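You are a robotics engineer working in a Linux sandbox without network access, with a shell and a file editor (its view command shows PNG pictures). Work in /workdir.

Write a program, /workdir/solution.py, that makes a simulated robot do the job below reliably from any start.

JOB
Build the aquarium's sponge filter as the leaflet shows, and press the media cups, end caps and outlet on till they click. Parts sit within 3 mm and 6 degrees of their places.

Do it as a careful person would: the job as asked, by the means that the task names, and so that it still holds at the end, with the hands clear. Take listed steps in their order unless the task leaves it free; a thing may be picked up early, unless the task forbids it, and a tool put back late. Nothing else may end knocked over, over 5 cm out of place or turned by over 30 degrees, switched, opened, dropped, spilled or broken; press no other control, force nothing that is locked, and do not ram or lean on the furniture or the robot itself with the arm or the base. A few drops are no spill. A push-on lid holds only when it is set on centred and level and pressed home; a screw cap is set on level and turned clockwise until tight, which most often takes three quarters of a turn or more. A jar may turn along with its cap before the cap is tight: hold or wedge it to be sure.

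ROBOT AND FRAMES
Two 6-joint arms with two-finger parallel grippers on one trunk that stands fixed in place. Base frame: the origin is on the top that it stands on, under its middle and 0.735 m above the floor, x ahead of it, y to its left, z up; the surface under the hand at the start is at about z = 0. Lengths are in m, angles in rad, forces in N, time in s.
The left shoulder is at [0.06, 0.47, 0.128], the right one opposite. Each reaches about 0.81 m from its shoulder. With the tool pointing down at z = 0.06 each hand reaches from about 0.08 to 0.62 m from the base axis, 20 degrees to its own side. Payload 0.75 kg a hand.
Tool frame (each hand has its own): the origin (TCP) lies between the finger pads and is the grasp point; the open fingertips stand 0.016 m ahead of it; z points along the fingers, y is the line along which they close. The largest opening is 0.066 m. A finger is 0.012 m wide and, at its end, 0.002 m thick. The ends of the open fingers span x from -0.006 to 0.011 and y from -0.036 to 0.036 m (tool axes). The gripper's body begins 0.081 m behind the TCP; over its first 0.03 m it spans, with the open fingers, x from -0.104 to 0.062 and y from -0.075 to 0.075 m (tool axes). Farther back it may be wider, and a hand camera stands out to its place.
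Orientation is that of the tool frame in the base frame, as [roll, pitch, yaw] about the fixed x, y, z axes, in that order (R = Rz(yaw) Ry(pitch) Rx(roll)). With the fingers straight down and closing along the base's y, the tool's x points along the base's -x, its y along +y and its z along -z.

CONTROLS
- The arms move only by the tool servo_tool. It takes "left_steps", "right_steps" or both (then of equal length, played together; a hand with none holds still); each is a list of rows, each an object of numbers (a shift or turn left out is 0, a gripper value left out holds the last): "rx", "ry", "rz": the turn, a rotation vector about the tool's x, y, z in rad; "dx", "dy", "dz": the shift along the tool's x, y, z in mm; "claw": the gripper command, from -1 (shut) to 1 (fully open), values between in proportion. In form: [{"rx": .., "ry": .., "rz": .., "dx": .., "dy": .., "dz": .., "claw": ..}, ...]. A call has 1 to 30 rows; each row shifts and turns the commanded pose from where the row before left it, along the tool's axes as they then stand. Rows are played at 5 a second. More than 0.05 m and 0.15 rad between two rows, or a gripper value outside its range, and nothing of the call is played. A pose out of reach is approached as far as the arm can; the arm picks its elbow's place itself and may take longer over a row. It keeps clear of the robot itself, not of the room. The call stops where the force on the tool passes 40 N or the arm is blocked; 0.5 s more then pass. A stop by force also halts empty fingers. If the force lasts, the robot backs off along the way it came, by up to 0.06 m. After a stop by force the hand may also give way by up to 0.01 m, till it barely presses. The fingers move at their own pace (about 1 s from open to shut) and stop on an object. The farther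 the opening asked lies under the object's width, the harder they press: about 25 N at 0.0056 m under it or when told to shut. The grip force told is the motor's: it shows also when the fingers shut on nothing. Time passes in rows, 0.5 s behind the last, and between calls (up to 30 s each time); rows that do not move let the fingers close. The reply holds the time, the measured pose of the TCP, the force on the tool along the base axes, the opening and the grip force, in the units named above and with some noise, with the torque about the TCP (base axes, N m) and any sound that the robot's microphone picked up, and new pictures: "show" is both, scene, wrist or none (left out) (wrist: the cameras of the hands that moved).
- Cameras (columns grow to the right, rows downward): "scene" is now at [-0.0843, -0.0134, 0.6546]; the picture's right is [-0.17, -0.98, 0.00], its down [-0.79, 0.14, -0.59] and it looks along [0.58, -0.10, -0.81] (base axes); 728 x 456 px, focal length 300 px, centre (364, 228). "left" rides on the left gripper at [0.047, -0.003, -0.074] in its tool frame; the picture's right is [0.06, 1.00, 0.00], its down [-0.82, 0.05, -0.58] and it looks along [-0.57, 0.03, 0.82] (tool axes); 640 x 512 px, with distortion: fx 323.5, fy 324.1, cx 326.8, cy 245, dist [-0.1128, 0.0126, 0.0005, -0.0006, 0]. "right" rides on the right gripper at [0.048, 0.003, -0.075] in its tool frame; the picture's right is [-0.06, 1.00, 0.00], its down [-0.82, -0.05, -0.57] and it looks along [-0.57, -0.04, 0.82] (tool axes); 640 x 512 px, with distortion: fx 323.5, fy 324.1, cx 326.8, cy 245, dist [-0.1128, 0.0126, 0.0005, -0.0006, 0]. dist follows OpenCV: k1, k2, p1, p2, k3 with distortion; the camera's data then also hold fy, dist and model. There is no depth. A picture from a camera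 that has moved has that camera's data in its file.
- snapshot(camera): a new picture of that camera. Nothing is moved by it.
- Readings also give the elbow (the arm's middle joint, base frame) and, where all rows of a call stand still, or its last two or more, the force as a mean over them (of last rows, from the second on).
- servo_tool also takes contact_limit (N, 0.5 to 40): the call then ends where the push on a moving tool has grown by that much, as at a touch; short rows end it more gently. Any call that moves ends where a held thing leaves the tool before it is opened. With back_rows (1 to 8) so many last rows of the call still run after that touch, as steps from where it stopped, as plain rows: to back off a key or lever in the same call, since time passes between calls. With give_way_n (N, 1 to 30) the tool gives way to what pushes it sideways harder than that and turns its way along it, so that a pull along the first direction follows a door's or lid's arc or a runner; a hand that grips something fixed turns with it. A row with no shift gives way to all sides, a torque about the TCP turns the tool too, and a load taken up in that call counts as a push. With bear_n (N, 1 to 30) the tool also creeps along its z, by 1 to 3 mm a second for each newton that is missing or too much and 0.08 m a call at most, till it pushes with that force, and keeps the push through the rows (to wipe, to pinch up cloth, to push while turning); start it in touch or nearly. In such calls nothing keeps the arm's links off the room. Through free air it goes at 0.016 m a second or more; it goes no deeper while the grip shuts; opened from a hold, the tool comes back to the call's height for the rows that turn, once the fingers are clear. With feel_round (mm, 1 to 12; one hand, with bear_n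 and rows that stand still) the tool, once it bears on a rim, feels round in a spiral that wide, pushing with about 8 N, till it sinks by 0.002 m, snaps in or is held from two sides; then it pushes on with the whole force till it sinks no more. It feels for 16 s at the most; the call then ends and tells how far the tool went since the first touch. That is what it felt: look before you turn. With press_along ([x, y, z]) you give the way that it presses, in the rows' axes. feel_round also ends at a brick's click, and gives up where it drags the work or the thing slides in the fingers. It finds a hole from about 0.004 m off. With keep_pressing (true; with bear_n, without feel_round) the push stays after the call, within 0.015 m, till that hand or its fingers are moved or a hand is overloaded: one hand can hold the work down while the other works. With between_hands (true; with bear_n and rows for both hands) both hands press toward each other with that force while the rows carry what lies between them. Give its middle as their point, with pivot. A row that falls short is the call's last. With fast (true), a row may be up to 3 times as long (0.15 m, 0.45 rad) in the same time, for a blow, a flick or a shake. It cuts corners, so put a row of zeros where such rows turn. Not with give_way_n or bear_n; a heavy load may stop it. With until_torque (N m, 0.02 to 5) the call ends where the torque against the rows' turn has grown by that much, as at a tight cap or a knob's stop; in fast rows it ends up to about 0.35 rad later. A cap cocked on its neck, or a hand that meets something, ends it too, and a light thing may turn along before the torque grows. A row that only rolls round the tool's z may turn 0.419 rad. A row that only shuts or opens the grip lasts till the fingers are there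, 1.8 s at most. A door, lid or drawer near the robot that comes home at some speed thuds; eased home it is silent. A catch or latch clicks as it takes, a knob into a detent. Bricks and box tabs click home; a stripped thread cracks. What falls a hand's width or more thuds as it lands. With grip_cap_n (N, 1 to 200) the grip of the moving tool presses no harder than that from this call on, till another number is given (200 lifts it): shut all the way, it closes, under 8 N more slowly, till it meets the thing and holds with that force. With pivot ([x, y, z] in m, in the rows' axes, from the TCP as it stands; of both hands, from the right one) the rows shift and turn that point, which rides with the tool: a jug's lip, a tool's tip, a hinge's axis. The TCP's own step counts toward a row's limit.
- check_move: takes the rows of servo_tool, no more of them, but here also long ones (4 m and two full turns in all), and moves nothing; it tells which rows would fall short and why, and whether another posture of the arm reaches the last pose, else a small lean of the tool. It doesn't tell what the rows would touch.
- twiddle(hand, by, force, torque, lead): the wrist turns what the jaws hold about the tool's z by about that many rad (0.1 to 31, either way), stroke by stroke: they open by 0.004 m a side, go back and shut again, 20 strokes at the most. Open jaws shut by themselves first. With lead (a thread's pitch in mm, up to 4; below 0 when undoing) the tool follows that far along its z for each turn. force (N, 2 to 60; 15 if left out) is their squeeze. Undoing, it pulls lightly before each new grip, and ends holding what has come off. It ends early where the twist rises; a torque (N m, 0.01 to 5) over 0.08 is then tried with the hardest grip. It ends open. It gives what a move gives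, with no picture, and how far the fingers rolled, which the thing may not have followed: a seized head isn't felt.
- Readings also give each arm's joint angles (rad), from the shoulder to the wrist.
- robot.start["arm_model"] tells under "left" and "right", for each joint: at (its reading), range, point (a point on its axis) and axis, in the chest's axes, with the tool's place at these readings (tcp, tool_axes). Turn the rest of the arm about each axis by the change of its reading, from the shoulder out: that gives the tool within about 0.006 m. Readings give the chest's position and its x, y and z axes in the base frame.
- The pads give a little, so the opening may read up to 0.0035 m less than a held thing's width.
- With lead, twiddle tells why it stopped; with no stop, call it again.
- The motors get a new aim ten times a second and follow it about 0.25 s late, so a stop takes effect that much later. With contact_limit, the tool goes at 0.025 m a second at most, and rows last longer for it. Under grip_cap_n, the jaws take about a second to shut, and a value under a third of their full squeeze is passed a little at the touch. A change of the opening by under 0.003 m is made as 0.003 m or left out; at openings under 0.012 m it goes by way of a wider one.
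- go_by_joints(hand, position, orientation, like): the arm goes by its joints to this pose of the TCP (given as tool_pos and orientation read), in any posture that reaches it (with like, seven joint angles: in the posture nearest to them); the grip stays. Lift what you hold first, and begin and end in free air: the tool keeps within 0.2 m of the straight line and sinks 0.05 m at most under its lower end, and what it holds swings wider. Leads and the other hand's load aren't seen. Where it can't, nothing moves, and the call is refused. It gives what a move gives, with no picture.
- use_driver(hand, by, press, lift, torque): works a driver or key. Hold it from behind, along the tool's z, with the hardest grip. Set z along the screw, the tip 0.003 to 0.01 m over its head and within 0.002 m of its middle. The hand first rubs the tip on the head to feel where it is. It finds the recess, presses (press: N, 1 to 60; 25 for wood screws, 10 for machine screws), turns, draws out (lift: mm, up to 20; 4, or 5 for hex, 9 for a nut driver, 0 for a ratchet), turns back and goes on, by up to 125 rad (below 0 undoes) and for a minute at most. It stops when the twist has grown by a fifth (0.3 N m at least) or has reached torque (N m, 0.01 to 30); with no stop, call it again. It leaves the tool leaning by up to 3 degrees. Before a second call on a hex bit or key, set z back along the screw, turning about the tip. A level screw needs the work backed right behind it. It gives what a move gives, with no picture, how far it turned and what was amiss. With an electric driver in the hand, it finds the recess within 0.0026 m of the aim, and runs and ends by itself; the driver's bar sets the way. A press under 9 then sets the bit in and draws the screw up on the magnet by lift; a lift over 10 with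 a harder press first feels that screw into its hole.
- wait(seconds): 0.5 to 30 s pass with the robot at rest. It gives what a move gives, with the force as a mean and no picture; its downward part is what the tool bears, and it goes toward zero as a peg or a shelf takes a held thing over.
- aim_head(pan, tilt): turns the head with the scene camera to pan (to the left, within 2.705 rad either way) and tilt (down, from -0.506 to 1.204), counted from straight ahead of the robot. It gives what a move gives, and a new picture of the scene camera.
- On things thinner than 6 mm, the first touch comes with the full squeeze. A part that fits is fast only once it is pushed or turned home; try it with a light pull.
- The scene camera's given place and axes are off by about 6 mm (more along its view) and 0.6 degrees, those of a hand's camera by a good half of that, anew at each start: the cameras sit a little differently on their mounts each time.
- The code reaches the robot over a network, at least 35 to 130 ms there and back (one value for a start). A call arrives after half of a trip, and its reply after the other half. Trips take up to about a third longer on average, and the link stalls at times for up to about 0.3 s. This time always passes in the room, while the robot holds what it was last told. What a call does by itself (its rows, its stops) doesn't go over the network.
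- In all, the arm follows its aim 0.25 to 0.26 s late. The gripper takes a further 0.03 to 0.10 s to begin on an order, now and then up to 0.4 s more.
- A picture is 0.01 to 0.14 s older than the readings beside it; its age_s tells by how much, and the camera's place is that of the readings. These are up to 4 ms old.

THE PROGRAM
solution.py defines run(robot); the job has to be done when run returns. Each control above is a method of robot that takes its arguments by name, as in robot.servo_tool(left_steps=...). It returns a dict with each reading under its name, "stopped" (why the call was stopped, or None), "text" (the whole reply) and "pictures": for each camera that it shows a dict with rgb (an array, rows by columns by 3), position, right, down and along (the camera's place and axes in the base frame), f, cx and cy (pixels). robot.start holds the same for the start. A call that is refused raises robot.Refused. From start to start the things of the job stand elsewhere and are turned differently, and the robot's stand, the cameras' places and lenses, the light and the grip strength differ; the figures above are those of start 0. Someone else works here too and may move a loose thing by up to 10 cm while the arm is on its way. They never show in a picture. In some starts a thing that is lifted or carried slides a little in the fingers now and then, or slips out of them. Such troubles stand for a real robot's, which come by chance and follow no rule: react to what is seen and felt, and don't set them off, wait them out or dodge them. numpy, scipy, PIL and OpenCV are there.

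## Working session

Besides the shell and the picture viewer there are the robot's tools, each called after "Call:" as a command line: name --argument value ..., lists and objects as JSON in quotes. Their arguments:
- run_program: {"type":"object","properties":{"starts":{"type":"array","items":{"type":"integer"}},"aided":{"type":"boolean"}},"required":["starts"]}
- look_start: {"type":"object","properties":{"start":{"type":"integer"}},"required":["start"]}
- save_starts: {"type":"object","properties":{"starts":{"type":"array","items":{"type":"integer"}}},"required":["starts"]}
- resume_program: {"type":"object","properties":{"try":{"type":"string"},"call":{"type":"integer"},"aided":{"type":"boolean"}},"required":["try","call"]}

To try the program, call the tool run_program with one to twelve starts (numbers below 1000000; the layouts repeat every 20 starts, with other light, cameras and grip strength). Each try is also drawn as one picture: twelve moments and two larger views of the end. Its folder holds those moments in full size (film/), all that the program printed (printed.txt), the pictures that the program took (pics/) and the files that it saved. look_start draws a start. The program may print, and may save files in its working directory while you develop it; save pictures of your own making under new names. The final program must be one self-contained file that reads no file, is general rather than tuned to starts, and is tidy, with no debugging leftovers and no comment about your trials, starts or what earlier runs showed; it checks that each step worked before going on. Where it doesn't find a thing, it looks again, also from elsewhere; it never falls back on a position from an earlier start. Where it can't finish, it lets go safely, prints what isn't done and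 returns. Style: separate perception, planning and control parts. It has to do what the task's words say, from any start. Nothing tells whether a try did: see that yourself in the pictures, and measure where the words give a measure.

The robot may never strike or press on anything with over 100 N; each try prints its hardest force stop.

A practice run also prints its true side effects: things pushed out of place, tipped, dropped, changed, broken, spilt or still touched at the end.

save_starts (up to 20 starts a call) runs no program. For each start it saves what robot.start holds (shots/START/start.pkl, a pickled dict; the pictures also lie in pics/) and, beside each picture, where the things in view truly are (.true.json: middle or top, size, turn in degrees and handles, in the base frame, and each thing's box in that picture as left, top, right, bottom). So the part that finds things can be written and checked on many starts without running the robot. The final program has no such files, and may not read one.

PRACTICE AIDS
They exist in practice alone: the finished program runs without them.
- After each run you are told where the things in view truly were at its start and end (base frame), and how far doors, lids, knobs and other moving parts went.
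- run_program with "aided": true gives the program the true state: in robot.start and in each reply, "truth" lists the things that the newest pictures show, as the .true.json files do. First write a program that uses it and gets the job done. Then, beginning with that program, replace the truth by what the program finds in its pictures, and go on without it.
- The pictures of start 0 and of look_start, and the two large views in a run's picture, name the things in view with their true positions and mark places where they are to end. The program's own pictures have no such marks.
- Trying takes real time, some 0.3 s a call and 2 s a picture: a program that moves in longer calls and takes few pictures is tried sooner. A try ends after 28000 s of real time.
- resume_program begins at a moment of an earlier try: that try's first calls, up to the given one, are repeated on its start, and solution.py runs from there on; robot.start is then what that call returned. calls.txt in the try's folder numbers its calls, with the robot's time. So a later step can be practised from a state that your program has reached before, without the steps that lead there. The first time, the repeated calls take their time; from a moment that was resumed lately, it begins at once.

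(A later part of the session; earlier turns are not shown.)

View /tmp/m0.png

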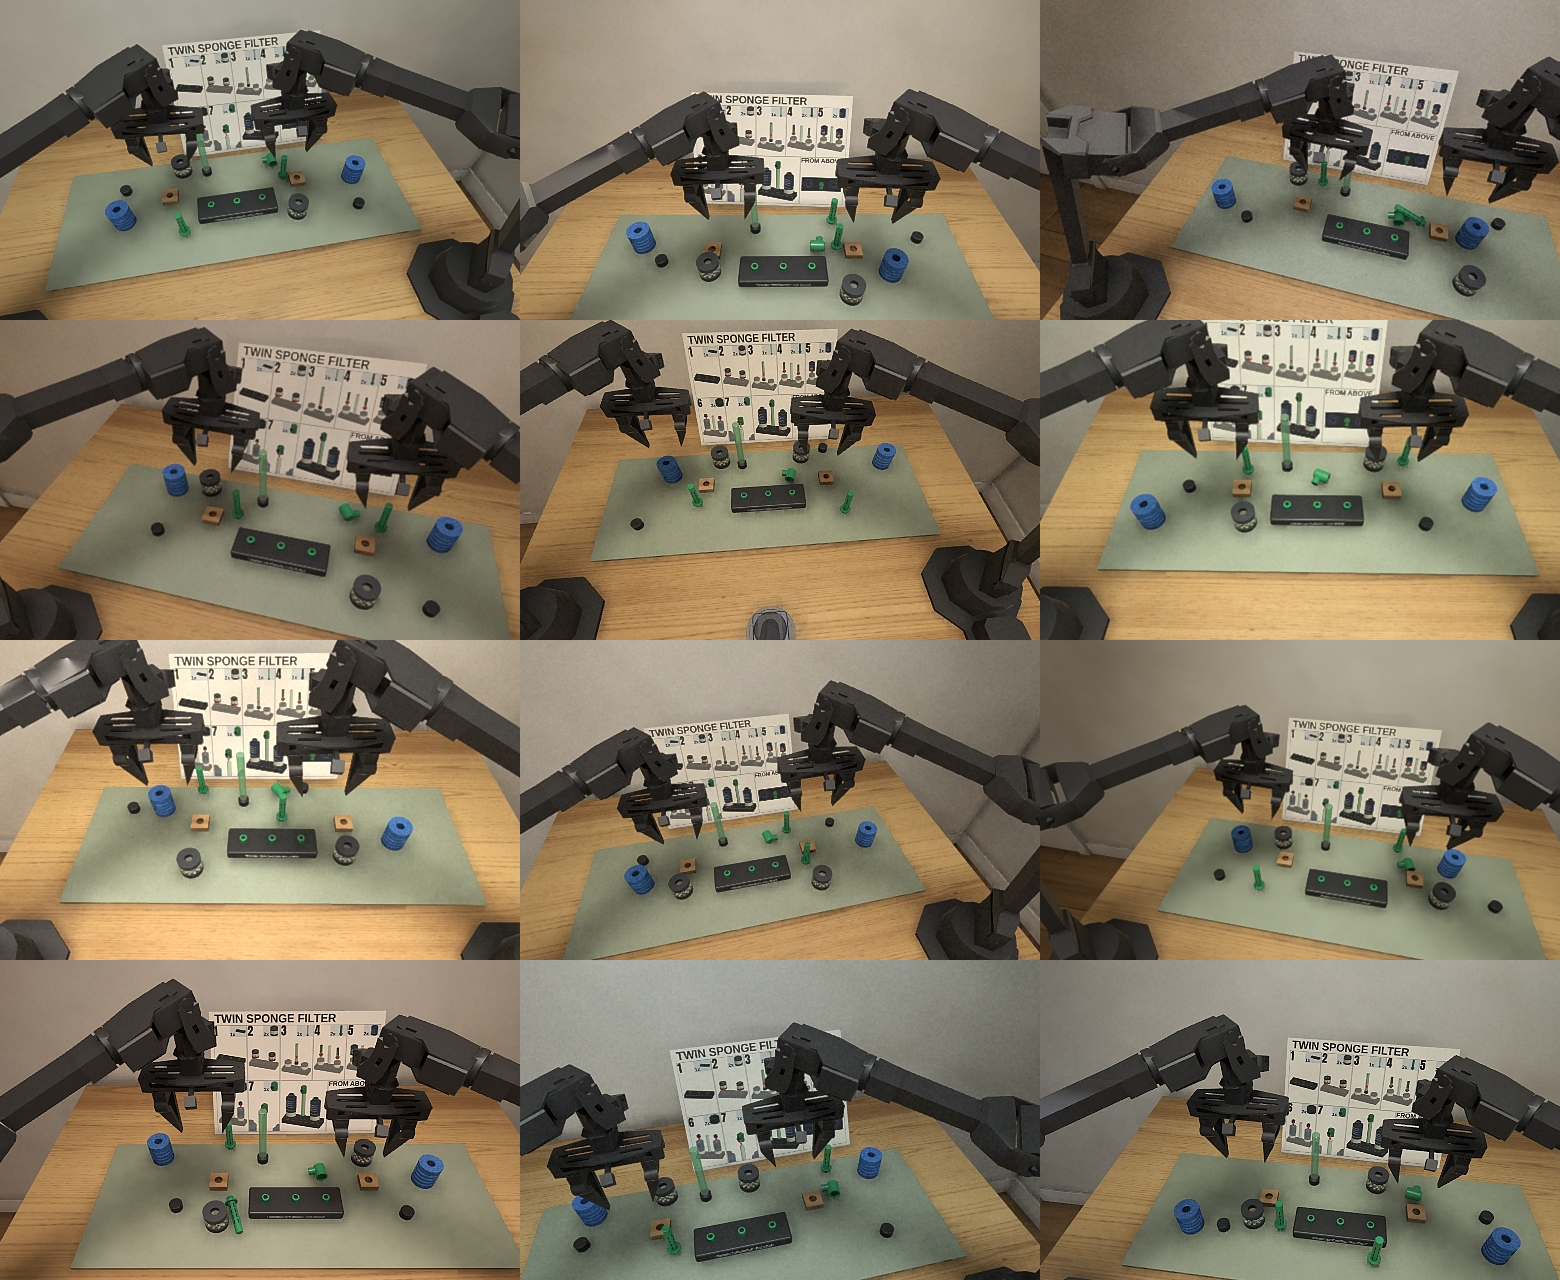

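```bash
cd /workdir; python3 -c "
import json
for i in range(20):
    d={}
    t=json.load(open(f'shots/{i}/pics/000_scene.true.json'))['things']
    print('---',i,len(t))
    for x in t: print('  ',x['name'][:14].ljust(14),x['centre'],x['size'],x['yaw'],x['tilt'],x['foot_top_z'], {k:v for k,v in x.items() if k not in ('name','centre','size','yaw','tilt','foot_top_z','box')} or '')
"
```

```text
--- 0 13
   strainer       [0.288, 0.119, 0.052] [0.028, 0.028, 0.086] -114.0 0 [0.009, 0.095] 
   filter sponge  [0.346, 0.266, 0.039] [0.052, 0.051, 0.06] -109.0 0 [0.009, 0.069] 
   strainer       [0.416, -0.15, 0.052] [0.028, 0.028, 0.086] 152.0 0 [0.009, 0.095] 
   filter sponge  [0.386, -0.336, 0.039] [0.052, 0.051, 0.06] 97.0 0 [0.009, 0.069] 
   lift tube      [0.469, 0.055, 0.089] [0.027, 0.027, 0.16] -90.0 0 [0.009, 0.169] 
   media cup      [0.486, 0.121, 0.032] [0.05, 0.049, 0.046] 167.0 0 [0.009, 0.055] 
   end cap        [0.44, 0.271, 0.018] [0.028, 0.028, 0.018] 98.0 0 [0.009, 0.027] 
   media cup      [0.301, -0.163, 0.032] [0.05, 0.049, 0.046] -56.0 0 [0.009, 0.055] 
   end cap        [0.293, -0.323, 0.018] [0.028, 0.028, 0.018] -134.0 0 [0.009, 0.027] 
   outlet         [0.476, -0.123, 0.021] [0.027, 0.04, 0.035] 94.0 90 [0.005, 0.038] 
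   weighted filte [0.34, -0.015, 0.026] [0.2, 0.07, 0.034] -90.0 0 [0.009, 0.043] 
   work board     [0.362, -0.015, 0.012] [0.88, 0.325, 0.024] -90.0 0 [0.0, 0.024] 
   leaflet        [0.643, -0.093, 0.133] [0.42, 0.193, 0.265] -89.0 0 [0.0, 0.265] 
--- 1 13
   strainer       [0.494, -0.144, 0.052] [0.028, 0.028, 0.086] -117.0 0 [0.009, 0.095] 
   filter sponge  [0.422, 0.326, 0.039] [0.052, 0.051, 0.06] -179.0 0 [0.009, 0.069] 
   strainer       [0.412, -0.146, 0.052] [0.028, 0.028, 0.086] -29.0 0 [0.009, 0.095] 
   filter sponge  [0.341, -0.263, 0.039] [0.052, 0.051, 0.06] -89.0 0 [0.009, 0.069] 
   lift tube      [0.469, 0.055, 0.089] [0.027, 0.027, 0.16] -90.0 0 [0.009, 0.169] 
   media cup      [0.345, 0.153, 0.032] [0.05, 0.049, 0.046] 41.0 0 [0.009, 0.055] 
   end cap        [0.372, 0.27, 0.018] [0.028, 0.028, 0.018] -11.0 0 [0.009, 0.027] 
   media cup      [0.286, -0.163, 0.032] [0.05, 0.049, 0.046] 108.0 0 [0.009, 0.055] 
   end cap        [0.437, -0.353, 0.018] [0.028, 0.028, 0.018] 145.0 0 [0.009, 0.027] 
   outlet         [0.415, -0.1, 0.021] [0.027, 0.04, 0.035] -3.0 90 [0.005, 0.038] 
   weighted filte [0.34, -0.015, 0.026] [0.2, 0.07, 0.034] -90.0 0 [0.009, 0.043] 
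   work board     [0.362, -0.015, 0.012] [0.88, 0.325, 0.024] -90.0 0 [0.0, 0.024] 
   leaflet        [0.658, 0.015, 0.133] [0.42, 0.193, 0.265] -92.0 0 [0.0, 0.265] 
--- 2 13
   strainer       [0.484, 0.12, 0.052] [0.028, 0.028, 0.086] -166.0 0 [0.009, 0.095] 
   filter sponge  [0.36, 0.354, 0.039] [0.052, 0.051, 0.06] -90.0 0 [0.009, 0.069] 
   strainer       [0.419, -0.113, 0.035] [0.028, 0.028, 0.086] -39.0 66 [0.0, 0.07] 
   filter sponge  [0.398, -0.252, 0.039] [0.052, 0.051, 0.06] -109.0 0 [0.009, 0.069] 
   lift tube      [0.469, 0.055, 0.089] [0.027, 0.027, 0.16] -90.0 0 [0.009, 0.169] 
   media cup      [0.486, 0.19, 0.032] [0.05, 0.049, 0.046] 39.0 0 [0.009, 0.055] 
   end cap        [0.323, 0.28, 0.018] [0.028, 0.028, 0.018] -18.0 0 [0.009, 0.027] 
   media cup      [0.278, -0.239, 0.032] [0.05, 0.049, 0.046] -164.0 0 [0.009, 0.055] 
   end cap        [0.461, -0.328, 0.018] [0.028, 0.028, 0.018] 75.0 0 [0.009, 0.027] 
   outlet         [0.414, -0.082, 0.021] [0.027, 0.04, 0.035] 94.0 90 [0.005, 0.038] 
   weighted filte [0.34, -0.015, 0.026] [0.2, 0.07, 0.034] -90.0 0 [0.009, 0.043] 
   work board     [0.362, -0.015, 0.012] [0.88, 0.325, 0.024] -90.0 0 [0.0, 0.024] 
   leaflet        [0.654, 0.049, 0.133] [0.42, 0.193, 0.265] -89.0 0 [0.0, 0.265] 
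--- 3 13
   strainer       [0.416, 0.201, 0.052] [0.028, 0.028, 0.086] 32.0 0 [0.009, 0.095] 
   filter sponge  [0.466, 0.369, 0.039] [0.052, 0.051, 0.06] 167.0 0 [0.009, 0.069] 
   strainer       [0.454, -0.116, 0.052] [0.028, 0.028, 0.086] -16.0 0 [0.009, 0.095] 
   filter sponge  [0.449, -0.242, 0.039] [0.052, 0.051, 0.06] 113.0 0 [0.009, 0.069] 
   lift tube      [0.469, 0.155, 0.089] [0.027, 0.027, 0.16] -90.0 0 [0.009, 0.169] 
   media cup      [0.484, 0.288, 0.032] [0.05, 0.049, 0.046] -158.0 0 [0.009, 0.055] 
   end cap        [0.334, 0.361, 0.018] [0.028, 0.028, 0.018] -105.0 0 [0.009, 0.027] 
   media cup      [0.28, -0.09, 0.032] [0.05, 0.049, 0.046] -90.0 0 [0.009, 0.055] 
   end cap        [0.283, -0.215, 0.018] [0.028, 0.028, 0.018] 91.0 0 [0.009, 0.027] 
   outlet         [0.48, -0.045, 0.021] [0.027, 0.04, 0.035] -60.0 90 [0.005, 0.038] 
   weighted filte [0.339, 0.085, 0.026] [0.2, 0.07, 0.034] -90.0 0 [0.009, 0.043] 
   work board     [0.362, 0.085, 0.012] [0.88, 0.325, 0.024] -90.0 0 [0.0, 0.024] 
   leaflet        [0.667, 0.064, 0.133] [0.42, 0.193, 0.265] -90.0 0 [0.0, 0.265] 
--- 4 13
   strainer       [0.341, 0.175, 0.052] [0.028, 0.028, 0.086] 12.0 0 [0.009, 0.095] 
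   filter sponge  [0.445, 0.255, 0.039] [0.052, 0.051, 0.06] -70.0 0 [0.009, 0.069] 
   strainer       [0.288, -0.217, 0.052] [0.028, 0.028, 0.086] -66.0 0 [0.009, 0.095] 
   filter sponge  [0.447, -0.363, 0.039] [0.052, 0.051, 0.06] 39.0 0 [0.009, 0.069] 
   lift tube      [0.47, 0.055, 0.089] [0.027, 0.027, 0.16] -90.0 0 [0.009, 0.169] 
   media cup      [0.487, 0.116, 0.032] [0.05, 0.049, 0.046] 84.0 0 [0.009, 0.055] 
   end cap        [0.288, 0.325, 0.018] [0.028, 0.028, 0.018] -165.0 0 [0.009, 0.027] 
   media cup      [0.49, -0.123, 0.032] [0.05, 0.049, 0.046] 73.0 0 [0.009, 0.055] 
   end cap        [0.516, -0.195, 0.018] [0.028, 0.028, 0.018] 166.0 0 [0.009, 0.027] 
   outlet         [0.415, -0.078, 0.021] [0.027, 0.04, 0.035] 72.0 90 [0.005, 0.038] 
   weighted filte [0.34, -0.015, 0.026] [0.2, 0.07, 0.034] -90.0 0 [0.009, 0.043] 
   work board     [0.362, -0.015, 0.012] [0.88, 0.325, 0.024] -90.0 0 [0.0, 0.024] 
   leaflet        [0.664, -0.027, 0.133] [0.42, 0.193, 0.265] -90.0 0 [0.0, 0.265] 
--- 5 13
   strainer       [0.454, 0.146, 0.052] [0.028, 0.028, 0.086] 77.0 0 [0.009, 0.095] 
   filter sponge  [0.317, 0.34, 0.039] [0.052, 0.051, 0.06] -34.0 0 [0.009, 0.069] 
   strainer       [0.486, -0.224, 0.052] [0.028, 0.028, 0.086] 41.0 0 [0.009, 0.095] 
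   filter sponge  [0.373, -0.368, 0.039] [0.052, 0.051, 0.06] 110.0 0 [0.009, 0.069] 
   lift tube      [0.469, 0.055, 0.089] [0.027, 0.027, 0.16] -90.0 0 [0.009, 0.169] 
   media cup      [0.312, 0.139, 0.032] [0.05, 0.049, 0.046] -70.0 0 [0.009, 0.055] 
   end cap        [0.404, 0.277, 0.018] [0.028, 0.028, 0.018] -108.0 0 [0.009, 0.027] 
   media cup      [0.484, -0.154, 0.032] [0.05, 0.049, 0.046] 25.0 0 [0.009, 0.055] 
   end cap        [0.31, -0.248, 0.018] [0.028, 0.028, 0.018] 51.0 0 [0.009, 0.027] 
   outlet         [0.43, -0.024, 0.021] [0.027, 0.04, 0.035] 153.0 90 [0.005, 0.038] 
   weighted filte [0.34, -0.015, 0.026] [0.2, 0.07, 0.034] -90.0 0 [0.009, 0.043] 
   work board     [0.362, -0.015, 0.012] [0.88, 0.325, 0.024] -90.0 0 [0.0, 0.024] 
   leaflet        [0.652, 0.047, 0.133] [0.42, 0.193, 0.265] -93.0 0 [0.0, 0.265] 
--- 6 13
   strainer       [0.505, 0.16, 0.052] [0.028, 0.028, 0.086] 109.0 0 [0.009, 0.095] 
   filter sponge  [0.448, 0.25, 0.039] [0.052, 0.051, 0.06] -56.0 0 [0.009, 0.069] 
   strainer       [0.417, -0.039, 0.052] [0.028, 0.028, 0.086] 65.0 0 [0.009, 0.095] 
   filter sponge  [0.354, -0.294, 0.039] [0.052, 0.051, 0.06] 29.0 0 [0.009, 0.069] 
   lift tube      [0.469, 0.055, 0.089] [0.027, 0.027, 0.16] -90.0 0 [0.009, 0.169] 
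   media cup      [0.279, 0.16, 0.032] [0.05, 0.049, 0.046] -90.0 0 [0.009, 0.055] 
   end cap        [0.445, 0.325, 0.018] [0.028, 0.028, 0.018] 104.0 0 [0.009, 0.027] 
   media cup      [0.313, -0.176, 0.032] [0.05, 0.049, 0.046] 142.0 0 [0.009, 0.055] 
   end cap        [0.514, -0.097, 0.018] [0.028, 0.028, 0.018] -18.0 0 [0.009, 0.027] 
   outlet         [0.503, -0.039, 0.021] [0.027, 0.04, 0.035] -56.0 90 [0.005, 0.038] 
   weighted filte [0.34, -0.015, 0.026] [0.2, 0.07, 0.034] -90.0 0 [0.009, 0.043] 
   work board     [0.362, -0.015, 0.012] [0.88, 0.325, 0.024] -90.0 0 [0.0, 0.024] 
   leaflet        [0.655, 0.018, 0.133] [0.42, 0.193, 0.265] -89.0 0 [0.0, 0.265] 
--- 7 13
   strainer       [0.473, -0.139, 0.052] [0.028, 0.028, 0.086] 60.0 0 [0.009, 0.095] 
   filter sponge  [0.368, 0.27, 0.039] [0.052, 0.051, 0.06] -109.0 0 [0.009, 0.069] 
   strainer       [0.35, -0.167, 0.052] [0.028, 0.028, 0.086] -177.0 0 [0.009, 0.095] 
   filter sponge  [0.389, -0.359, 0.039] [0.052, 0.051, 0.06] -15.0 0 [0.009, 0.069] 
   lift tube      [0.469, 0.055, 0.089] [0.027, 0.027, 0.16] -90.0 0 [0.009, 0.169] 
   media cup      [0.33, 0.168, 0.032] [0.05, 0.049, 0.046] -133.0 0 [0.009, 0.055] 
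   end cap        [0.448, 0.28, 0.018] [0.028, 0.028, 0.018] -19.0 0 [0.009, 0.027] 
   media cup      [0.28, -0.19, 0.032] [0.05, 0.049, 0.046] -90.0 0 [0.009, 0.055] 
   end cap        [0.478, -0.28, 0.018] [0.028, 0.028, 0.018] -137.0 0 [0.009, 0.027] 
   outlet         [0.454, -0.084, 0.021] [0.027, 0.04, 0.035] -80.0 90 [0.005, 0.038] 
   weighted filte [0.34, -0.015, 0.026] [0.2, 0.07, 0.034] -90.0 0 [0.009, 0.043] 
   work board     [0.362, -0.015, 0.012] [0.88, 0.325, 0.024] -90.0 0 [0.0, 0.024] 
   leaflet        [0.665, 0.011, 0.133] [0.42, 0.193, 0.265] -90.0 0 [0.0, 0.265] 
--- 8 13
   strainer       [0.306, 0.201, 0.052] [0.028, 0.028, 0.086] -105.0 0 [0.009, 0.095] 
   filter sponge  [0.43, 0.285, 0.039] [0.052, 0.051, 0.06] 177.0 0 [0.009, 0.069] 
   strainer       [0.495, -0.145, 0.052] [0.028, 0.028, 0.086] -129.0 0 [0.009, 0.095] 
   filter sponge  [0.451, -0.276, 0.039] [0.052, 0.051, 0.06] 24.0 0 [0.009, 0.069] 
   lift tube      [0.469, 0.055, 0.089] [0.027, 0.027, 0.16] -90.0 0 [0.009, 0.169] 
   media cup      [0.464, 0.175, 0.032] [0.05, 0.049, 0.046] 57.0 0 [0.009, 0.055] 
   end cap        [0.319, 0.312, 0.018] [0.028, 0.028, 0.018] 49.0 0 [0.009, 0.027] 
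   media cup      [0.352, -0.242, 0.032] [0.05, 0.049, 0.046] 69.0 0 [0.009, 0.055] 
   end cap        [0.356, -0.371, 0.018] [0.028, 0.028, 0.018] 113.0 0 [0.009, 0.027] 
   outlet         [0.438, -0.165, 0.021] [0.027, 0.04, 0.035] 105.0 90 [0.005, 0.038] 
   weighted filte [0.34, -0.015, 0.026] [0.2, 0.07, 0.034] -90.0 0 [0.009, 0.043] 
   work board     [0.362, -0.015, 0.012] [0.88, 0.325, 0.024] -90.0 0 [0.0, 0.024] 
   leaflet        [0.662, -0.003, 0.133] [0.42, 0.193, 0.265] -89.0 0 [0.0, 0.265] 
--- 9 13
   strainer       [0.512, 0.086, 0.052] [0.028, 0.028, 0.086] -20.0 0 [0.009, 0.095] 
   filter sponge  [0.478, 0.248, 0.039] [0.052, 0.051, 0.06] -173.0 0 [0.009, 0.069] 
   strainer       [0.311, 0.064, 0.02] [0.028, 0.028, 0.086] 135.0 95 [0.001, 0.04] 
   filter sponge  [0.41, -0.365, 0.039] [0.052, 0.051, 0.06] -54.0 0 [0.009, 0.069] 
   lift tube      [0.469, 0.005, 0.089] [0.027, 0.027, 0.16] -90.0 0 [0.009, 0.169] 
   media cup      [0.298, 0.101, 0.032] [0.05, 0.049, 0.046] 80.0 0 [0.009, 0.055] 
   end cap        [0.335, 0.192, 0.018] [0.028, 0.028, 0.018] 93.0 0 [0.009, 0.027] 
   media cup      [0.473, -0.235, 0.032] [0.05, 0.049, 0.046] -67.0 0 [0.009, 0.055] 
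   end cap        [0.317, -0.301, 0.018] [0.028, 0.028, 0.018] -91.0 0 [0.009, 0.027] 
   outlet         [0.425, -0.122, 0.021] [0.027, 0.04, 0.035] 98.0 90 [0.005, 0.038] 
   weighted filte [0.34, -0.065, 0.026] [0.2, 0.07, 0.034] -90.0 0 [0.009, 0.043] 
   work board     [0.362, -0.065, 0.012] [0.88, 0.325, 0.024] -90.0 0 [0.0, 0.024] 
   leaflet        [0.661, -0.078, 0.133] [0.42, 0.193, 0.265] -89.0 0 [0.0, 0.265] 
--- 10 13
   strainer       [0.342, 0.126, 0.052] [0.028, 0.028, 0.086] 148.0 0 [0.009, 0.095] 
   filter sponge  [0.471, 0.303, 0.039] [0.052, 0.051, 0.06] 54.0 0 [0.009, 0.069] 
   strainer       [0.487, -0.244, 0.052] [0.028, 0.028, 0.086] 169.0 0 [0.009, 0.095] 
   filter sponge  [0.462, -0.346, 0.039] [0.052, 0.051, 0.06] 152.0 0 [0.009, 0.069] 
   lift tube      [0.469, 0.055, 0.089] [0.027, 0.027, 0.16] -90.0 0 [0.009, 0.169] 
   media cup      [0.49, 0.145, 0.032] [0.05, 0.049, 0.046] -43.0 0 [0.009, 0.055] 
   end cap        [0.397, 0.316, 0.018] [0.028, 0.028, 0.018] 115.0 0 [0.009, 0.027] 
   media cup      [0.486, -0.051, 0.032] [0.05, 0.049, 0.046] 106.0 0 [0.009, 0.055] 
   end cap        [0.287, -0.317, 0.018] [0.028, 0.028, 0.018] -132.0 0 [0.009, 0.027] 
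   outlet         [0.42, -0.234, 0.021] [0.027, 0.04, 0.035] 81.0 90 [0.005, 0.038] 
   weighted filte [0.34, -0.015, 0.026] [0.2, 0.07, 0.034] -90.0 0 [0.009, 0.043] 
   work board     [0.362, -0.015, 0.012] [0.88, 0.325, 0.024] -90.0 0 [0.0, 0.024] 
   leaflet        [0.663, -0.127, 0.133] [0.42, 0.193, 0.265] -89.0 0 [0.0, 0.265] 
--- 11 13
   strainer       [0.33, 0.115, 0.052] [0.028, 0.028, 0.086] 103.0 0 [0.009, 0.095] 
   filter sponge  [0.31, 0.312, 0.039] [0.052, 0.051, 0.06] 135.0 0 [0.009, 0.069] 
   strainer       [0.273, -0.088, 0.052] [0.028, 0.028, 0.086] -66.0 0 [0.009, 0.095] 
   filter sponge  [0.324, -0.341, 0.039] [0.052, 0.051, 0.06] -105.0 0 [0.009, 0.069] 
   lift tube      [0.469, 0.055, 0.089] [0.027, 0.027, 0.16] -90.0 0 [0.009, 0.169] 
   media cup      [0.34, 0.178, 0.032] [0.05, 0.049, 0.046] -101.0 0 [0.009, 0.055] 
   end cap        [0.313, 0.24, 0.018] [0.028, 0.028, 0.018] -54.0 0 [0.009, 0.027] 
   media cup      [0.475, -0.098, 0.032] [0.05, 0.049, 0.046] 42.0 0 [0.009, 0.055] 
   end cap        [0.409, -0.342, 0.018] [0.028, 0.028, 0.018] 5.0 0 [0.009, 0.027] 
   outlet         [0.457, -0.186, 0.021] [0.027, 0.04, 0.035] -14.0 90 [0.005, 0.038] 
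   weighted filte [0.34, -0.015, 0.026] [0.2, 0.07, 0.034] -90.0 0 [0.009, 0.043] 
   work board     [0.362, -0.015, 0.012] [0.88, 0.325, 0.024] -90.0 0 [0.0, 0.024] 
   leaflet        [0.659, -0.055, 0.133] [0.42, 0.193, 0.265] -91.0 0 [0.0, 0.265] 
--- 12 13
   strainer       [0.448, 0.221, 0.052] [0.028, 0.028, 0.086] -174.0 0 [0.009, 0.095] 
   filter sponge  [0.436, 0.313, 0.039] [0.052, 0.051, 0.06] 38.0 0 [0.009, 0.069] 
   strainer       [0.508, 0.024, 0.052] [0.028, 0.028, 0.086] -172.0 0 [0.009, 0.095] 
   filter sponge  [0.385, -0.327, 0.039] [0.052, 0.051, 0.06] -102.0 0 [0.009, 0.069] 
   lift tube      [0.469, 0.105, 0.089] [0.027, 0.027, 0.16] -90.0 0 [0.009, 0.169] 
   media cup      [0.316, 0.232, 0.032] [0.05, 0.049, 0.046] 13.0 0 [0.009, 0.055] 
   end cap        [0.285, 0.384, 0.018] [0.028, 0.028, 0.018] -73.0 0 [0.009, 0.027] 
   media cup      [0.293, -0.178, 0.032] [0.05, 0.049, 0.046] 76.0 0 [0.009, 0.055] 
   end cap        [0.498, -0.231, 0.018] [0.028, 0.028, 0.018] -139.0 0 [0.009, 0.027] 
   outlet         [0.453, -0.007, 0.021] [0.027, 0.04, 0.035] -122.0 90 [0.005, 0.038] 
   weighted filte [0.339, 0.035, 0.026] [0.2, 0.07, 0.034] -90.0 0 [0.009, 0.043] 
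   work board     [0.362, 0.035, 0.012] [0.88, 0.325, 0.024] -90.0 0 [0.0, 0.024] 
   leaflet        [0.642, -0.028, 0.133] [0.42, 0.193, 0.265] -91.0 0 [0.0, 0.265] 
--- 13 13
   strainer       [0.504, 0.097, 0.052] [0.028, 0.028, 0.086] -173.0 0 [0.009, 0.095] 
   filter sponge  [0.47, 0.216, 0.039] [0.052, 0.051, 0.06] 33.0 0 [0.009, 0.069] 
   strainer       [0.489, -0.219, 0.02] [0.028, 0.028, 0.086] -147.0 95 [0.001, 0.04] 
   filter sponge  [0.454, -0.344, 0.039] [0.052, 0.051, 0.06] -19.0 0 [0.009, 0.069] 
   lift tube      [0.469, 0.055, 0.089] [0.027, 0.027, 0.16] -90.0 0 [0.009, 0.169] 
   media cup      [0.28, 0.16, 0.032] [0.05, 0.049, 0.046] -90.0 0 [0.009, 0.055] 
   end cap        [0.334, 0.345, 0.018] [0.028, 0.028, 0.018] -140.0 0 [0.009, 0.027] 
   media cup      [0.469, -0.092, 0.032] [0.05, 0.049, 0.046] 154.0 0 [0.009, 0.055] 
   end cap        [0.353, -0.322, 0.018] [0.028, 0.028, 0.018] -146.0 0 [0.009, 0.027] 
   outlet         [0.507, -0.157, 0.021] [0.027, 0.04, 0.035] -90.0 90 [0.005, 0.038] 
   weighted filte [0.34, -0.015, 0.026] [0.2, 0.07, 0.034] -90.0 0 [0.009, 0.043] 
   work board     [0.362, -0.015, 0.012] [0.88, 0.325, 0.024] -90.0 0 [0.0, 0.024] 
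   leaflet        [0.656, -0.014, 0.133] [0.42, 0.193, 0.265] -89.0 0 [0.0, 0.265] 
--- 14 13
   strainer       [0.432, 0.098, 0.052] [0.028, 0.028, 0.086] 82.0 0 [0.009, 0.095] 
   filter sponge  [0.422, 0.334, 0.039] [0.052, 0.051, 0.06] 98.0 0 [0.009, 0.069] 
   strainer       [0.272, -0.041, 0.052] [0.028, 0.028, 0.086] -27.0 0 [0.009, 0.095] 
   filter sponge  [0.387, -0.338, 0.039] [0.052, 0.051, 0.06] -26.0 0 [0.009, 0.069] 
   lift tube      [0.469, 0.055, 0.089] [0.027, 0.027, 0.16] -90.0 0 [0.009, 0.169] 
   media cup      [0.324, 0.181, 0.032] [0.05, 0.049, 0.046] -164.0 0 [0.009, 0.055] 
   end cap        [0.312, 0.355, 0.018] [0.028, 0.028, 0.018] -157.0 0 [0.009, 0.027] 
   media cup      [0.452, -0.234, 0.032] [0.05, 0.049, 0.046] 177.0 0 [0.009, 0.055] 
   end cap        [0.282, -0.312, 0.018] [0.028, 0.028, 0.018] -170.0 0 [0.009, 0.027] 
   outlet         [0.372, -0.224, 0.022] [0.027, 0.04, 0.035] 71.0 90 [0.006, 0.038] 
   weighted filte [0.34, -0.015, 0.026] [0.2, 0.07, 0.034] -90.0 0 [0.009, 0.043] 
   work board     [0.362, -0.015, 0.012] [0.88, 0.325, 0.024] -90.0 0 [0.0, 0.024] 
   leaflet        [0.666, -0.027, 0.133] [0.42, 0.193, 0.265] -91.0 0 [0.0, 0.265] 
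--- 15 13
   strainer       [0.444, 0.2, 0.052] [0.028, 0.028, 0.086] -11.0 0 [0.009, 0.095] 
   filter sponge  [0.368, 0.387, 0.039] [0.052, 0.051, 0.06] -128.0 0 [0.009, 0.069] 
   strainer       [0.272, 0.034, 0.052] [0.028, 0.028, 0.086] -68.0 0 [0.009, 0.095] 
   filter sponge  [0.339, -0.301, 0.039] [0.052, 0.051, 0.06] 102.0 0 [0.009, 0.069] 
   lift tube      [0.469, 0.105, 0.089] [0.027, 0.027, 0.16] -90.0 0 [0.009, 0.169] 
   media cup      [0.325, 0.207, 0.032] [0.05, 0.049, 0.046] 70.0 0 [0.009, 0.055] 
   end cap        [0.295, 0.34, 0.018] [0.028, 0.028, 0.018] 135.0 0 [0.009, 0.027] 
   media cup      [0.502, -0.019, 0.032] [0.05, 0.049, 0.046] -31.0 0 [0.009, 0.055] 
   end cap        [0.35, -0.231, 0.018] [0.028, 0.028, 0.018] -28.0 0 [0.009, 0.027] 
   outlet         [0.435, -0.097, 0.021] [0.027, 0.04, 0.035] -47.0 90 [0.005, 0.038] 
   weighted filte [0.34, 0.035, 0.026] [0.2, 0.07, 0.034] -90.0 0 [0.009, 0.043] 
   work board     [0.362, 0.035, 0.012] [0.88, 0.325, 0.024] -90.0 0 [0.0, 0.024] 
   leaflet        [0.662, 0.008, 0.133] [0.42, 0.193, 0.265] -88.0 0 [0.0, 0.265] 
--- 16 13
   strainer       [0.339, -0.172, 0.052] [0.028, 0.028, 0.086] -142.0 0 [0.009, 0.095] 
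   filter sponge  [0.393, 0.323, 0.039] [0.052, 0.051, 0.06] -40.0 0 [0.009, 0.069] 
   strainer       [0.408, -0.026, 0.052] [0.028, 0.028, 0.086] 96.0 0 [0.009, 0.095] 
   filter sponge  [0.439, -0.312, 0.039] [0.052, 0.051, 0.06] 25.0 0 [0.009, 0.069] 
   lift tube      [0.469, 0.055, 0.089] [0.027, 0.027, 0.16] -90.0 0 [0.009, 0.169] 
   media cup      [0.315, 0.162, 0.032] [0.05, 0.049, 0.046] -147.0 0 [0.009, 0.055] 
   end cap        [0.299, 0.279, 0.018] [0.028, 0.028, 0.018] -104.0 0 [0.009, 0.027] 
   media cup      [0.465, -0.09, 0.032] [0.05, 0.049, 0.046] -98.0 0 [0.009, 0.055] 
   end cap        [0.365, -0.348, 0.018] [0.028, 0.028, 0.018] 92.0 0 [0.009, 0.027] 
   outlet         [0.503, -0.2, 0.021] [0.027, 0.04, 0.035] 11.0 90 [0.005, 0.038] 
   weighted filte [0.34, -0.015, 0.026] [0.2, 0.07, 0.034] -90.0 0 [0.009, 0.043] 
   work board     [0.362, -0.015, 0.012] [0.88, 0.325, 0.024] -90.0 0 [0.0, 0.024] 
   leaflet        [0.653, 0.055, 0.133] [0.42, 0.193, 0.265] -91.0 0 [0.0, 0.265] 
--- 17 13
   strainer       [0.491, 0.096, 0.052] [0.028, 0.028, 0.086] -67.0 0 [0.009, 0.095] 
   filter sponge  [0.398, 0.419, 0.039] [0.052, 0.051, 0.06] -96.0 0 [0.009, 0.069] 
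   strainer       [0.299, -0.11, 0.052] [0.028, 0.028, 0.086] -149.0 0 [0.009, 0.095] 
   filter sponge  [0.426, -0.264, 0.039] [0.052, 0.051, 0.06] 157.0 0 [0.009, 0.069] 
   lift tube      [0.469, 0.155, 0.089] [0.027, 0.027, 0.16] -90.0 0 [0.009, 0.169] 
   media cup      [0.282, 0.3, 0.032] [0.05, 0.049, 0.046] 32.0 0 [0.009, 0.055] 
   end cap        [0.496, 0.358, 0.018] [0.028, 0.028, 0.018] -130.0 0 [0.009, 0.027] 
   media cup      [0.446, -0.012, 0.032] [0.05, 0.049, 0.046] -41.0 0 [0.009, 0.055] 
   end cap        [0.309, -0.219, 0.018] [0.028, 0.028, 0.018] -147.0 0 [0.009, 0.027] 
   outlet         [0.472, -0.114, 0.021] [0.027, 0.04, 0.035] 32.0 90 [0.005, 0.038] 
   weighted filte [0.34, 0.085, 0.026] [0.2, 0.07, 0.034] -90.0 0 [0.009, 0.043] 
   work board     [0.362, 0.085, 0.012] [0.88, 0.325, 0.024] -90.0 0 [0.0, 0.024] 
   leaflet        [0.655, 0.044, 0.133] [0.42, 0.193, 0.265] -87.0 0 [0.0, 0.265] 
--- 18 13
   strainer       [0.389, 0.063, 0.052] [0.028, 0.028, 0.086] 85.0 0 [0.009, 0.095] 
   filter sponge  [0.501, 0.188, 0.039] [0.052, 0.051, 0.06] 117.0 0 [0.009, 0.069] 
   strainer       [0.411, -0.012, 0.052] [0.028, 0.028, 0.086] 60.0 0 [0.009, 0.095] 
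   filter sponge  [0.295, -0.358, 0.039] [0.052, 0.051, 0.06] -76.0 0 [0.009, 0.069] 
   lift tube      [0.469, 0.005, 0.089] [0.027, 0.027, 0.16] -90.0 0 [0.009, 0.169] 
   media cup      [0.279, 0.11, 0.032] [0.05, 0.049, 0.046] -90.0 0 [0.009, 0.055] 
   end cap        [0.329, 0.264, 0.018] [0.028, 0.028, 0.018] 160.0 0 [0.009, 0.027] 
   media cup      [0.3, -0.223, 0.032] [0.05, 0.049, 0.046] -120.0 0 [0.009, 0.055] 
   end cap        [0.392, -0.397, 0.018] [0.028, 0.028, 0.018] 77.0 0 [0.009, 0.027] 
   outlet         [0.419, -0.109, 0.021] [0.027, 0.04, 0.035] -57.0 90 [0.005, 0.038] 
   weighted filte [0.34, -0.065, 0.026] [0.2, 0.07, 0.034] -90.0 0 [0.009, 0.043] 
   work board     [0.362, -0.065, 0.012] [0.88, 0.325, 0.024] -90.0 0 [0.0, 0.024] 
   leaflet        [0.659, -0.089, 0.133] [0.42, 0.193, 0.265] -90.0 0 [0.0, 0.265] 
--- 19 13
   strainer       [0.489, -0.061, 0.052] [0.028, 0.028, 0.086] -48.0 0 [0.009, 0.095] 
   filter sponge  [0.306, 0.175, 0.039] [0.052, 0.051, 0.06] 81.0 0 [0.009, 0.069] 
   strainer       [0.469, -0.12, 0.052] [0.028, 0.028, 0.086] 151.0 0 [0.009, 0.095] 
   filter sponge  [0.425, -0.296, 0.039] [0.052, 0.051, 0.06] 123.0 0 [0.009, 0.069] 
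   lift tube      [0.469, 0.005, 0.089] [0.027, 0.027, 0.16] -90.0 0 [0.009, 0.169] 
   media cup      [0.485, 0.15, 0.032] [0.05, 0.049, 0.046] -80.0 0 [0.009, 0.055] 
   end cap        [0.366, 0.259, 0.018] [0.028, 0.028, 0.018] -172.0 0 [0.009, 0.027] 
   media cup      [0.292, -0.287, 0.032] [0.05, 0.049, 0.046] 80.0 0 [0.009, 0.055] 
   end cap        [0.319, -0.416, 0.018] [0.028, 0.028, 0.018] -79.0 0 [0.009, 0.027] 
   outlet         [0.421, -0.101, 0.021] [0.027, 0.04, 0.035] 96.0 90 [0.005, 0.038] 
   weighted filte [0.34, -0.065, 0.026] [0.2, 0.07, 0.034] -90.0 0 [0.009, 0.043] 
   work board     [0.362, -0.065, 0.012] [0.88, 0.325, 0.024] -90.0 0 [0.0, 0.024] 
   leaflet        [0.656, -0.077, 0.133] [0.42, 0.193, 0.265] -93.0 0 [0.0, 0.265] 
```

Call:
look_start --start 9

```text
time_s: 0.0
left_tool_pos: [0.3365, 0.1049, 0.2616]
left_orientation: [3.13, -0.01, 3.137]
left_ft_force: [-0.5, 0.1, -1.1]
left_wrist_torque: [0.03, 0.01, 0.0]
left_width: 0.066
left_grip_force: 0.1
left_joint angles: [0.922, 0.403, 0.0, 0.895, 0.0, 1.859, 0.916]
left_elbow: [0.164, 0.3332, 0.381]
right_tool_pos: [0.3128, -0.1634, 0.227]
right_orientation: [-3.131, -0.009, -3.137]
right_ft_force: [0.1, 0.5, -0.1]
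right_wrist_torque: [0.0, 0.0, 0.0]
right_width: 0.066
right_grip_force: 0.1
right_joint angles: [0.881, 0.138, 0.0, 1.401, 0.0, 1.616, 0.876]
right_elbow: [0.124, -0.3931, 0.4168]
chest position: [-0.0, 0.0, 0.128]
chest axes: [[1.0, 0.0, 0.0], [0.0, 1.0, 0.0], [0.0, 0.0, 1.0]]
head pan, tilt: [0.007, 0.82]
pictures: runs/002_start9/pics/000_scene.png, runs/002_start9/pics/000_right.png, runs/002_start9/pics/000_left.png
```

```bash
mkdir -p /workdir/dev; cd /workdir; cat > dev/base.py <<'EOF'
import numpy as np, cv2, pickle, time
from scipy.spatial.transform import Rotation as Rot
np.set_printoptions(precision=4, suppress=True, linewidth=160)
def rpy(o): return Rot.from_euler('xyz', o).as_matrix()
def rv(v): return Rot.from_rotvec(v).as_matrix()
def logR(R): return Rot.from_matrix(R).as_rotvec()
DOWN=np.diag([-1.,1,-1])
def orient(yaw=0,pitch=0,roll=0):
    # pitch>0: fingers point forward (along heading)
    return rv([0,0,np.radians(yaw)])@rv([0,-np.radians(pitch),0])@DOWN@rv([0,0,np.radians(roll)])
LOG=[]
class Bot:
    def __init__(s,robot):
        s.r=robot; s.last=robot.start; s.n=0
    def pose(s,h): return np.array(s.last[h+'_tool_pos']), rpy(s.last[h+'_orientation'])
    def rec(s,tag,out):
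        s.last={**s.last,**out}; LOG.append((tag,out)); return out
    def rows(s,p0,R0,p1,R1,step=0.04,astep=0.14,n=None):
        w=logR(R0.T@R1)
        n=n or max(1,int(np.ceil(max(np.linalg.norm(p1-p0)/step,np.linalg.norm(w)/astep))))
        out=[];R=R0
        for i in range(n):
            d=R.T@(p1-p0)/n*1000
            out.append(dict(dx=d[0],dy=d[1],dz=d[2],rx=w[0]/n,ry=w[1]/n,rz=w[2]/n)); R=R@rv(w/n)
        return out
    def move(s,h,p,R=None,claw=None,tag='',step=0.04,**kw):
        p0,R0=s.pose(h); R=R0 if R is None else R; p=np.array(p,float)
        rows=s.rows(p0,R0,p,R,step=step)
        if claw is not None: rows[0]['claw']=claw
        while rows:
            out=s.rec(tag,s.r.servo_tool(**{h+'_steps':rows[:30]},**(kw if len(rows)<=30 else {}))); rows=rows[30:]
        p1,R1=s.pose(h)
        print(tag,h,'t',out['time_s'],'err mm',(p1-p)*1000,'deg',np.degrees(logR(R1@R.T)),'F',out[h+'_ft_force'],out['stopped'])
        return out
def save(name='log.pkl'): pickle.dump(LOG,open(name,'wb'))
EOF
cat dev/base.py > solution.py; cat >> solution.py <<'EOF'
def run(robot):
    b=Bot(robot)
    print([x for x in dir(robot) if not x.startswith('_')])
    o=b.move('left',[0.3,0.35,0.3],orient(0))
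    print(o['text'])
    o=b.move('right',[0.25,-0.35,0.3],orient(0),show='scene')
    print(o.keys())
    o=robot.snapshot(camera='scene'); print(o.keys(), o['text'])
    b.move('right',[0.45,-0.09,0.32],orient(0,10),show='wrist')
    b.move('right',[0.52,-0.09,0.27],orient(0,25),show='wrist')
    b.move('right',[0.56,-0.18,0.22],orient(0,30),show='wrist')
    b.move('right',[0.56,-0.18,0.15],orient(0,30),show='wrist')
    b.move('right',[0.56,-0.08,0.15],orient(0,30),show='wrist')
    b.move('right',[0.56,-0.08,0.24],orient(0,30),show='wrist')
    b.move('right',[0.58,0.02,0.24],orient(10,30),show='wrist')
    for i in range(3):
        o=b.rec('z',robot.servo_tool(right_steps=[{}])); print(o['right_tool_pos'],o['right_orientation'],o['time_s'])
    save()
EOF
```

```text
(no output)
```

Call:
run_program --starts '[0]' --aided true

```text
start 0: the program ran to its end; ended at 15 s after 13 calls; force stops 0; side effects: none; picture: runs/003_start0/film.png
truly, at the start (base frame, m): strainer middle [0.288, 0.119, 0.052], turned -114.0 degrees; filter sponge middle [0.346, 0.266, 0.039], turned -109.0 degrees; strainer middle [0.416, -0.15, 0.052], turned 152.0 degrees; filter sponge middle [0.386, -0.336, 0.039], turned 97.0 degrees; lift tube middle [0.469, 0.055, 0.089], turned -90.0 degrees; media cup middle [0.486, 0.121, 0.032], turned 167.0 degrees; end cap middle [0.44, 0.271, 0.018], turned 98.0 degrees; media cup middle [0.301, -0.163, 0.032], turned -56.0 degrees; end cap middle [0.293, -0.323, 0.018], turned -134.0 degrees; outlet middle [0.476, -0.123, 0.021], turned 94.0 degrees; weighted filter foot middle [0.34, -0.015, 0.026], turned -90.0 degrees; work board middle [0.362, -0.015, 0.012], turned -90.0 degrees; leaflet middle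 [0.643, -0.093, 0.133], turned -89.0 degrees
truly, at the end (base frame, m): strainer middle [0.288, 0.119, 0.052], turned -114.0 degrees; filter sponge middle [0.346, 0.266, 0.039], turned -109.0 degrees; strainer middle [0.416, -0.15, 0.052], turned 152.0 degrees; filter sponge middle [0.386, -0.336, 0.039], turned 97.0 degrees; lift tube middle [0.469, 0.055, 0.089], turned -90.0 degrees; media cup middle [0.486, 0.121, 0.032], turned 167.0 degrees; end cap middle [0.44, 0.271, 0.018], turned 98.0 degrees; media cup middle [0.301, -0.163, 0.032], turned -56.0 degrees; end cap middle [0.293, -0.323, 0.018], turned -134.0 degrees; outlet middle [0.476, -0.123, 0.021], turned 94.0 degrees; leaflet middle [0.643, -0.093, 0.133], turned -89.0 degrees; work board middle [0.362, -0.015, 0.012], turned -90.0 degrees; weighted filter foot middle [0.34, -0.015, 0.026], turned -90.0 degrees
['Refused', 'start']
 left t 2.0 err mm [ 3.6 -1.2  0. ] deg [-0.7215 -0.0001  0.0233] F [6.7, -3.7, 4.6] None
time_s: 2.0
left_tool_pos: [0.3036, 0.3488, 0.3]
left_orientation: [-3.129, 0.0, 3.142]
left_ft_force: [6.7, -3.7, 4.6]
left_wrist_torque: [-0.04, -0.23, 0.03]
left_width: 0.0659
left_grip_force: 0.1
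left_joint angles: [0.454, -0.267, 0.0, 1.613, 0.012, 1.791, 0.456]
left_elbow: [0.041, 0.4791, 0.433]
right_tool_pos: [0.3253, -0.136, 0.226]
right_orientation: [-3.129, -0.009, -3.138]
right_ft_force: [0.3, -0.2, -1.6]
right_wrist_torque: [0.06, -0.07, -0.01]
right_width: 0.0659
right_grip_force: 0.0
right_joint angles: [0.901, 0.244, 0.0, 1.255, 0.0, 1.658, 0.895]
right_elbow: [0.1412, -0.368, 0.405]
left joints allow a turn about the tool's z of: [3.491, -2.443]
chest position: [-0.0002, 0.0001, 0.128]
chest axes: [[1.0, 0.0, 0.0], [0.0, 1.0, 0.0], [0.0, 0.0, 1.0]]
head pan, tilt: [-0.175, 0.937]
 right t 3.8 err mm [ 4.7 -0.3  2.2] deg [ 0.3778 -0.401   0.0353] F [4.7, 3.2, 5.6] None
dict_keys(['stopped', 'text', 'time_s', 'left_tool_pos', 'left_orientation', 'left_ft_force', 'left_wrist_torque', 'left_width', 'left_grip_force', 'left_joint angles', 'left_elbow', 'right_tool_pos', 'right_orientation', 'right_ft_force', 'right_wrist_torque', 'right_width', 'right_grip_force', 'right_joint angles', 'right_elbow', "right joints allow a turn about the tool's z of", 'chest position', 'chest axes', 'head pan, tilt', 'truth', 'pictures'])
dict_keys(['stopped', 'text', 'taken', 'truth', 'pictures']) taken
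 right t 6.1 err mm [-36.3 -44.9  -5.2] deg [ 0.2072  2.1501 -0.1739] F [-6.1, -5.5, -5.0] None
 right t 6.9 err mm [-98.2 -41.9  40.3] deg [ 0.0348 15.6035 -0.0838] F [-4.3, -5.3, -3.3] None
 right t 8.5 err mm [-1.5 -1.3 -3.9] deg [-0.0273  0.7792 -0.3372] F [9.8, 6.2, 4.8] None
 right t 9.5 err mm [2.1 0.4 8.3] deg [ 0.2276 -0.7104  0.2242] F [2.3, 1.4, 5.0] None
 right t 10.7 err mm [-2.8  0.2 -9. ] deg [-0.4286  0.2024  0.7626] F [-14.9, -14.9, -4.3] None
 right t 11.9 err mm [ -1.6  -0.7 -47. ] deg [-0.2769 -0.1954  0.0452] F [-4.7, -5.1, -1.2] None
 right t 12.7 err mm [ -21.6 -100.6  -46.8] deg [ -0.1605  -0.2101 -10.012 ] F [-4.1, -3.0, 0.6] None
[0.5582, -0.0808, 0.1932] [-3.138, 0.527, -3.141] 13.5
[0.5582, -0.0808, 0.1932] [-3.138, 0.527, -3.141] 14.3
[0.5582, -0.0808, 0.1932] [-3.138, 0.527, -3.141] 15.1
```

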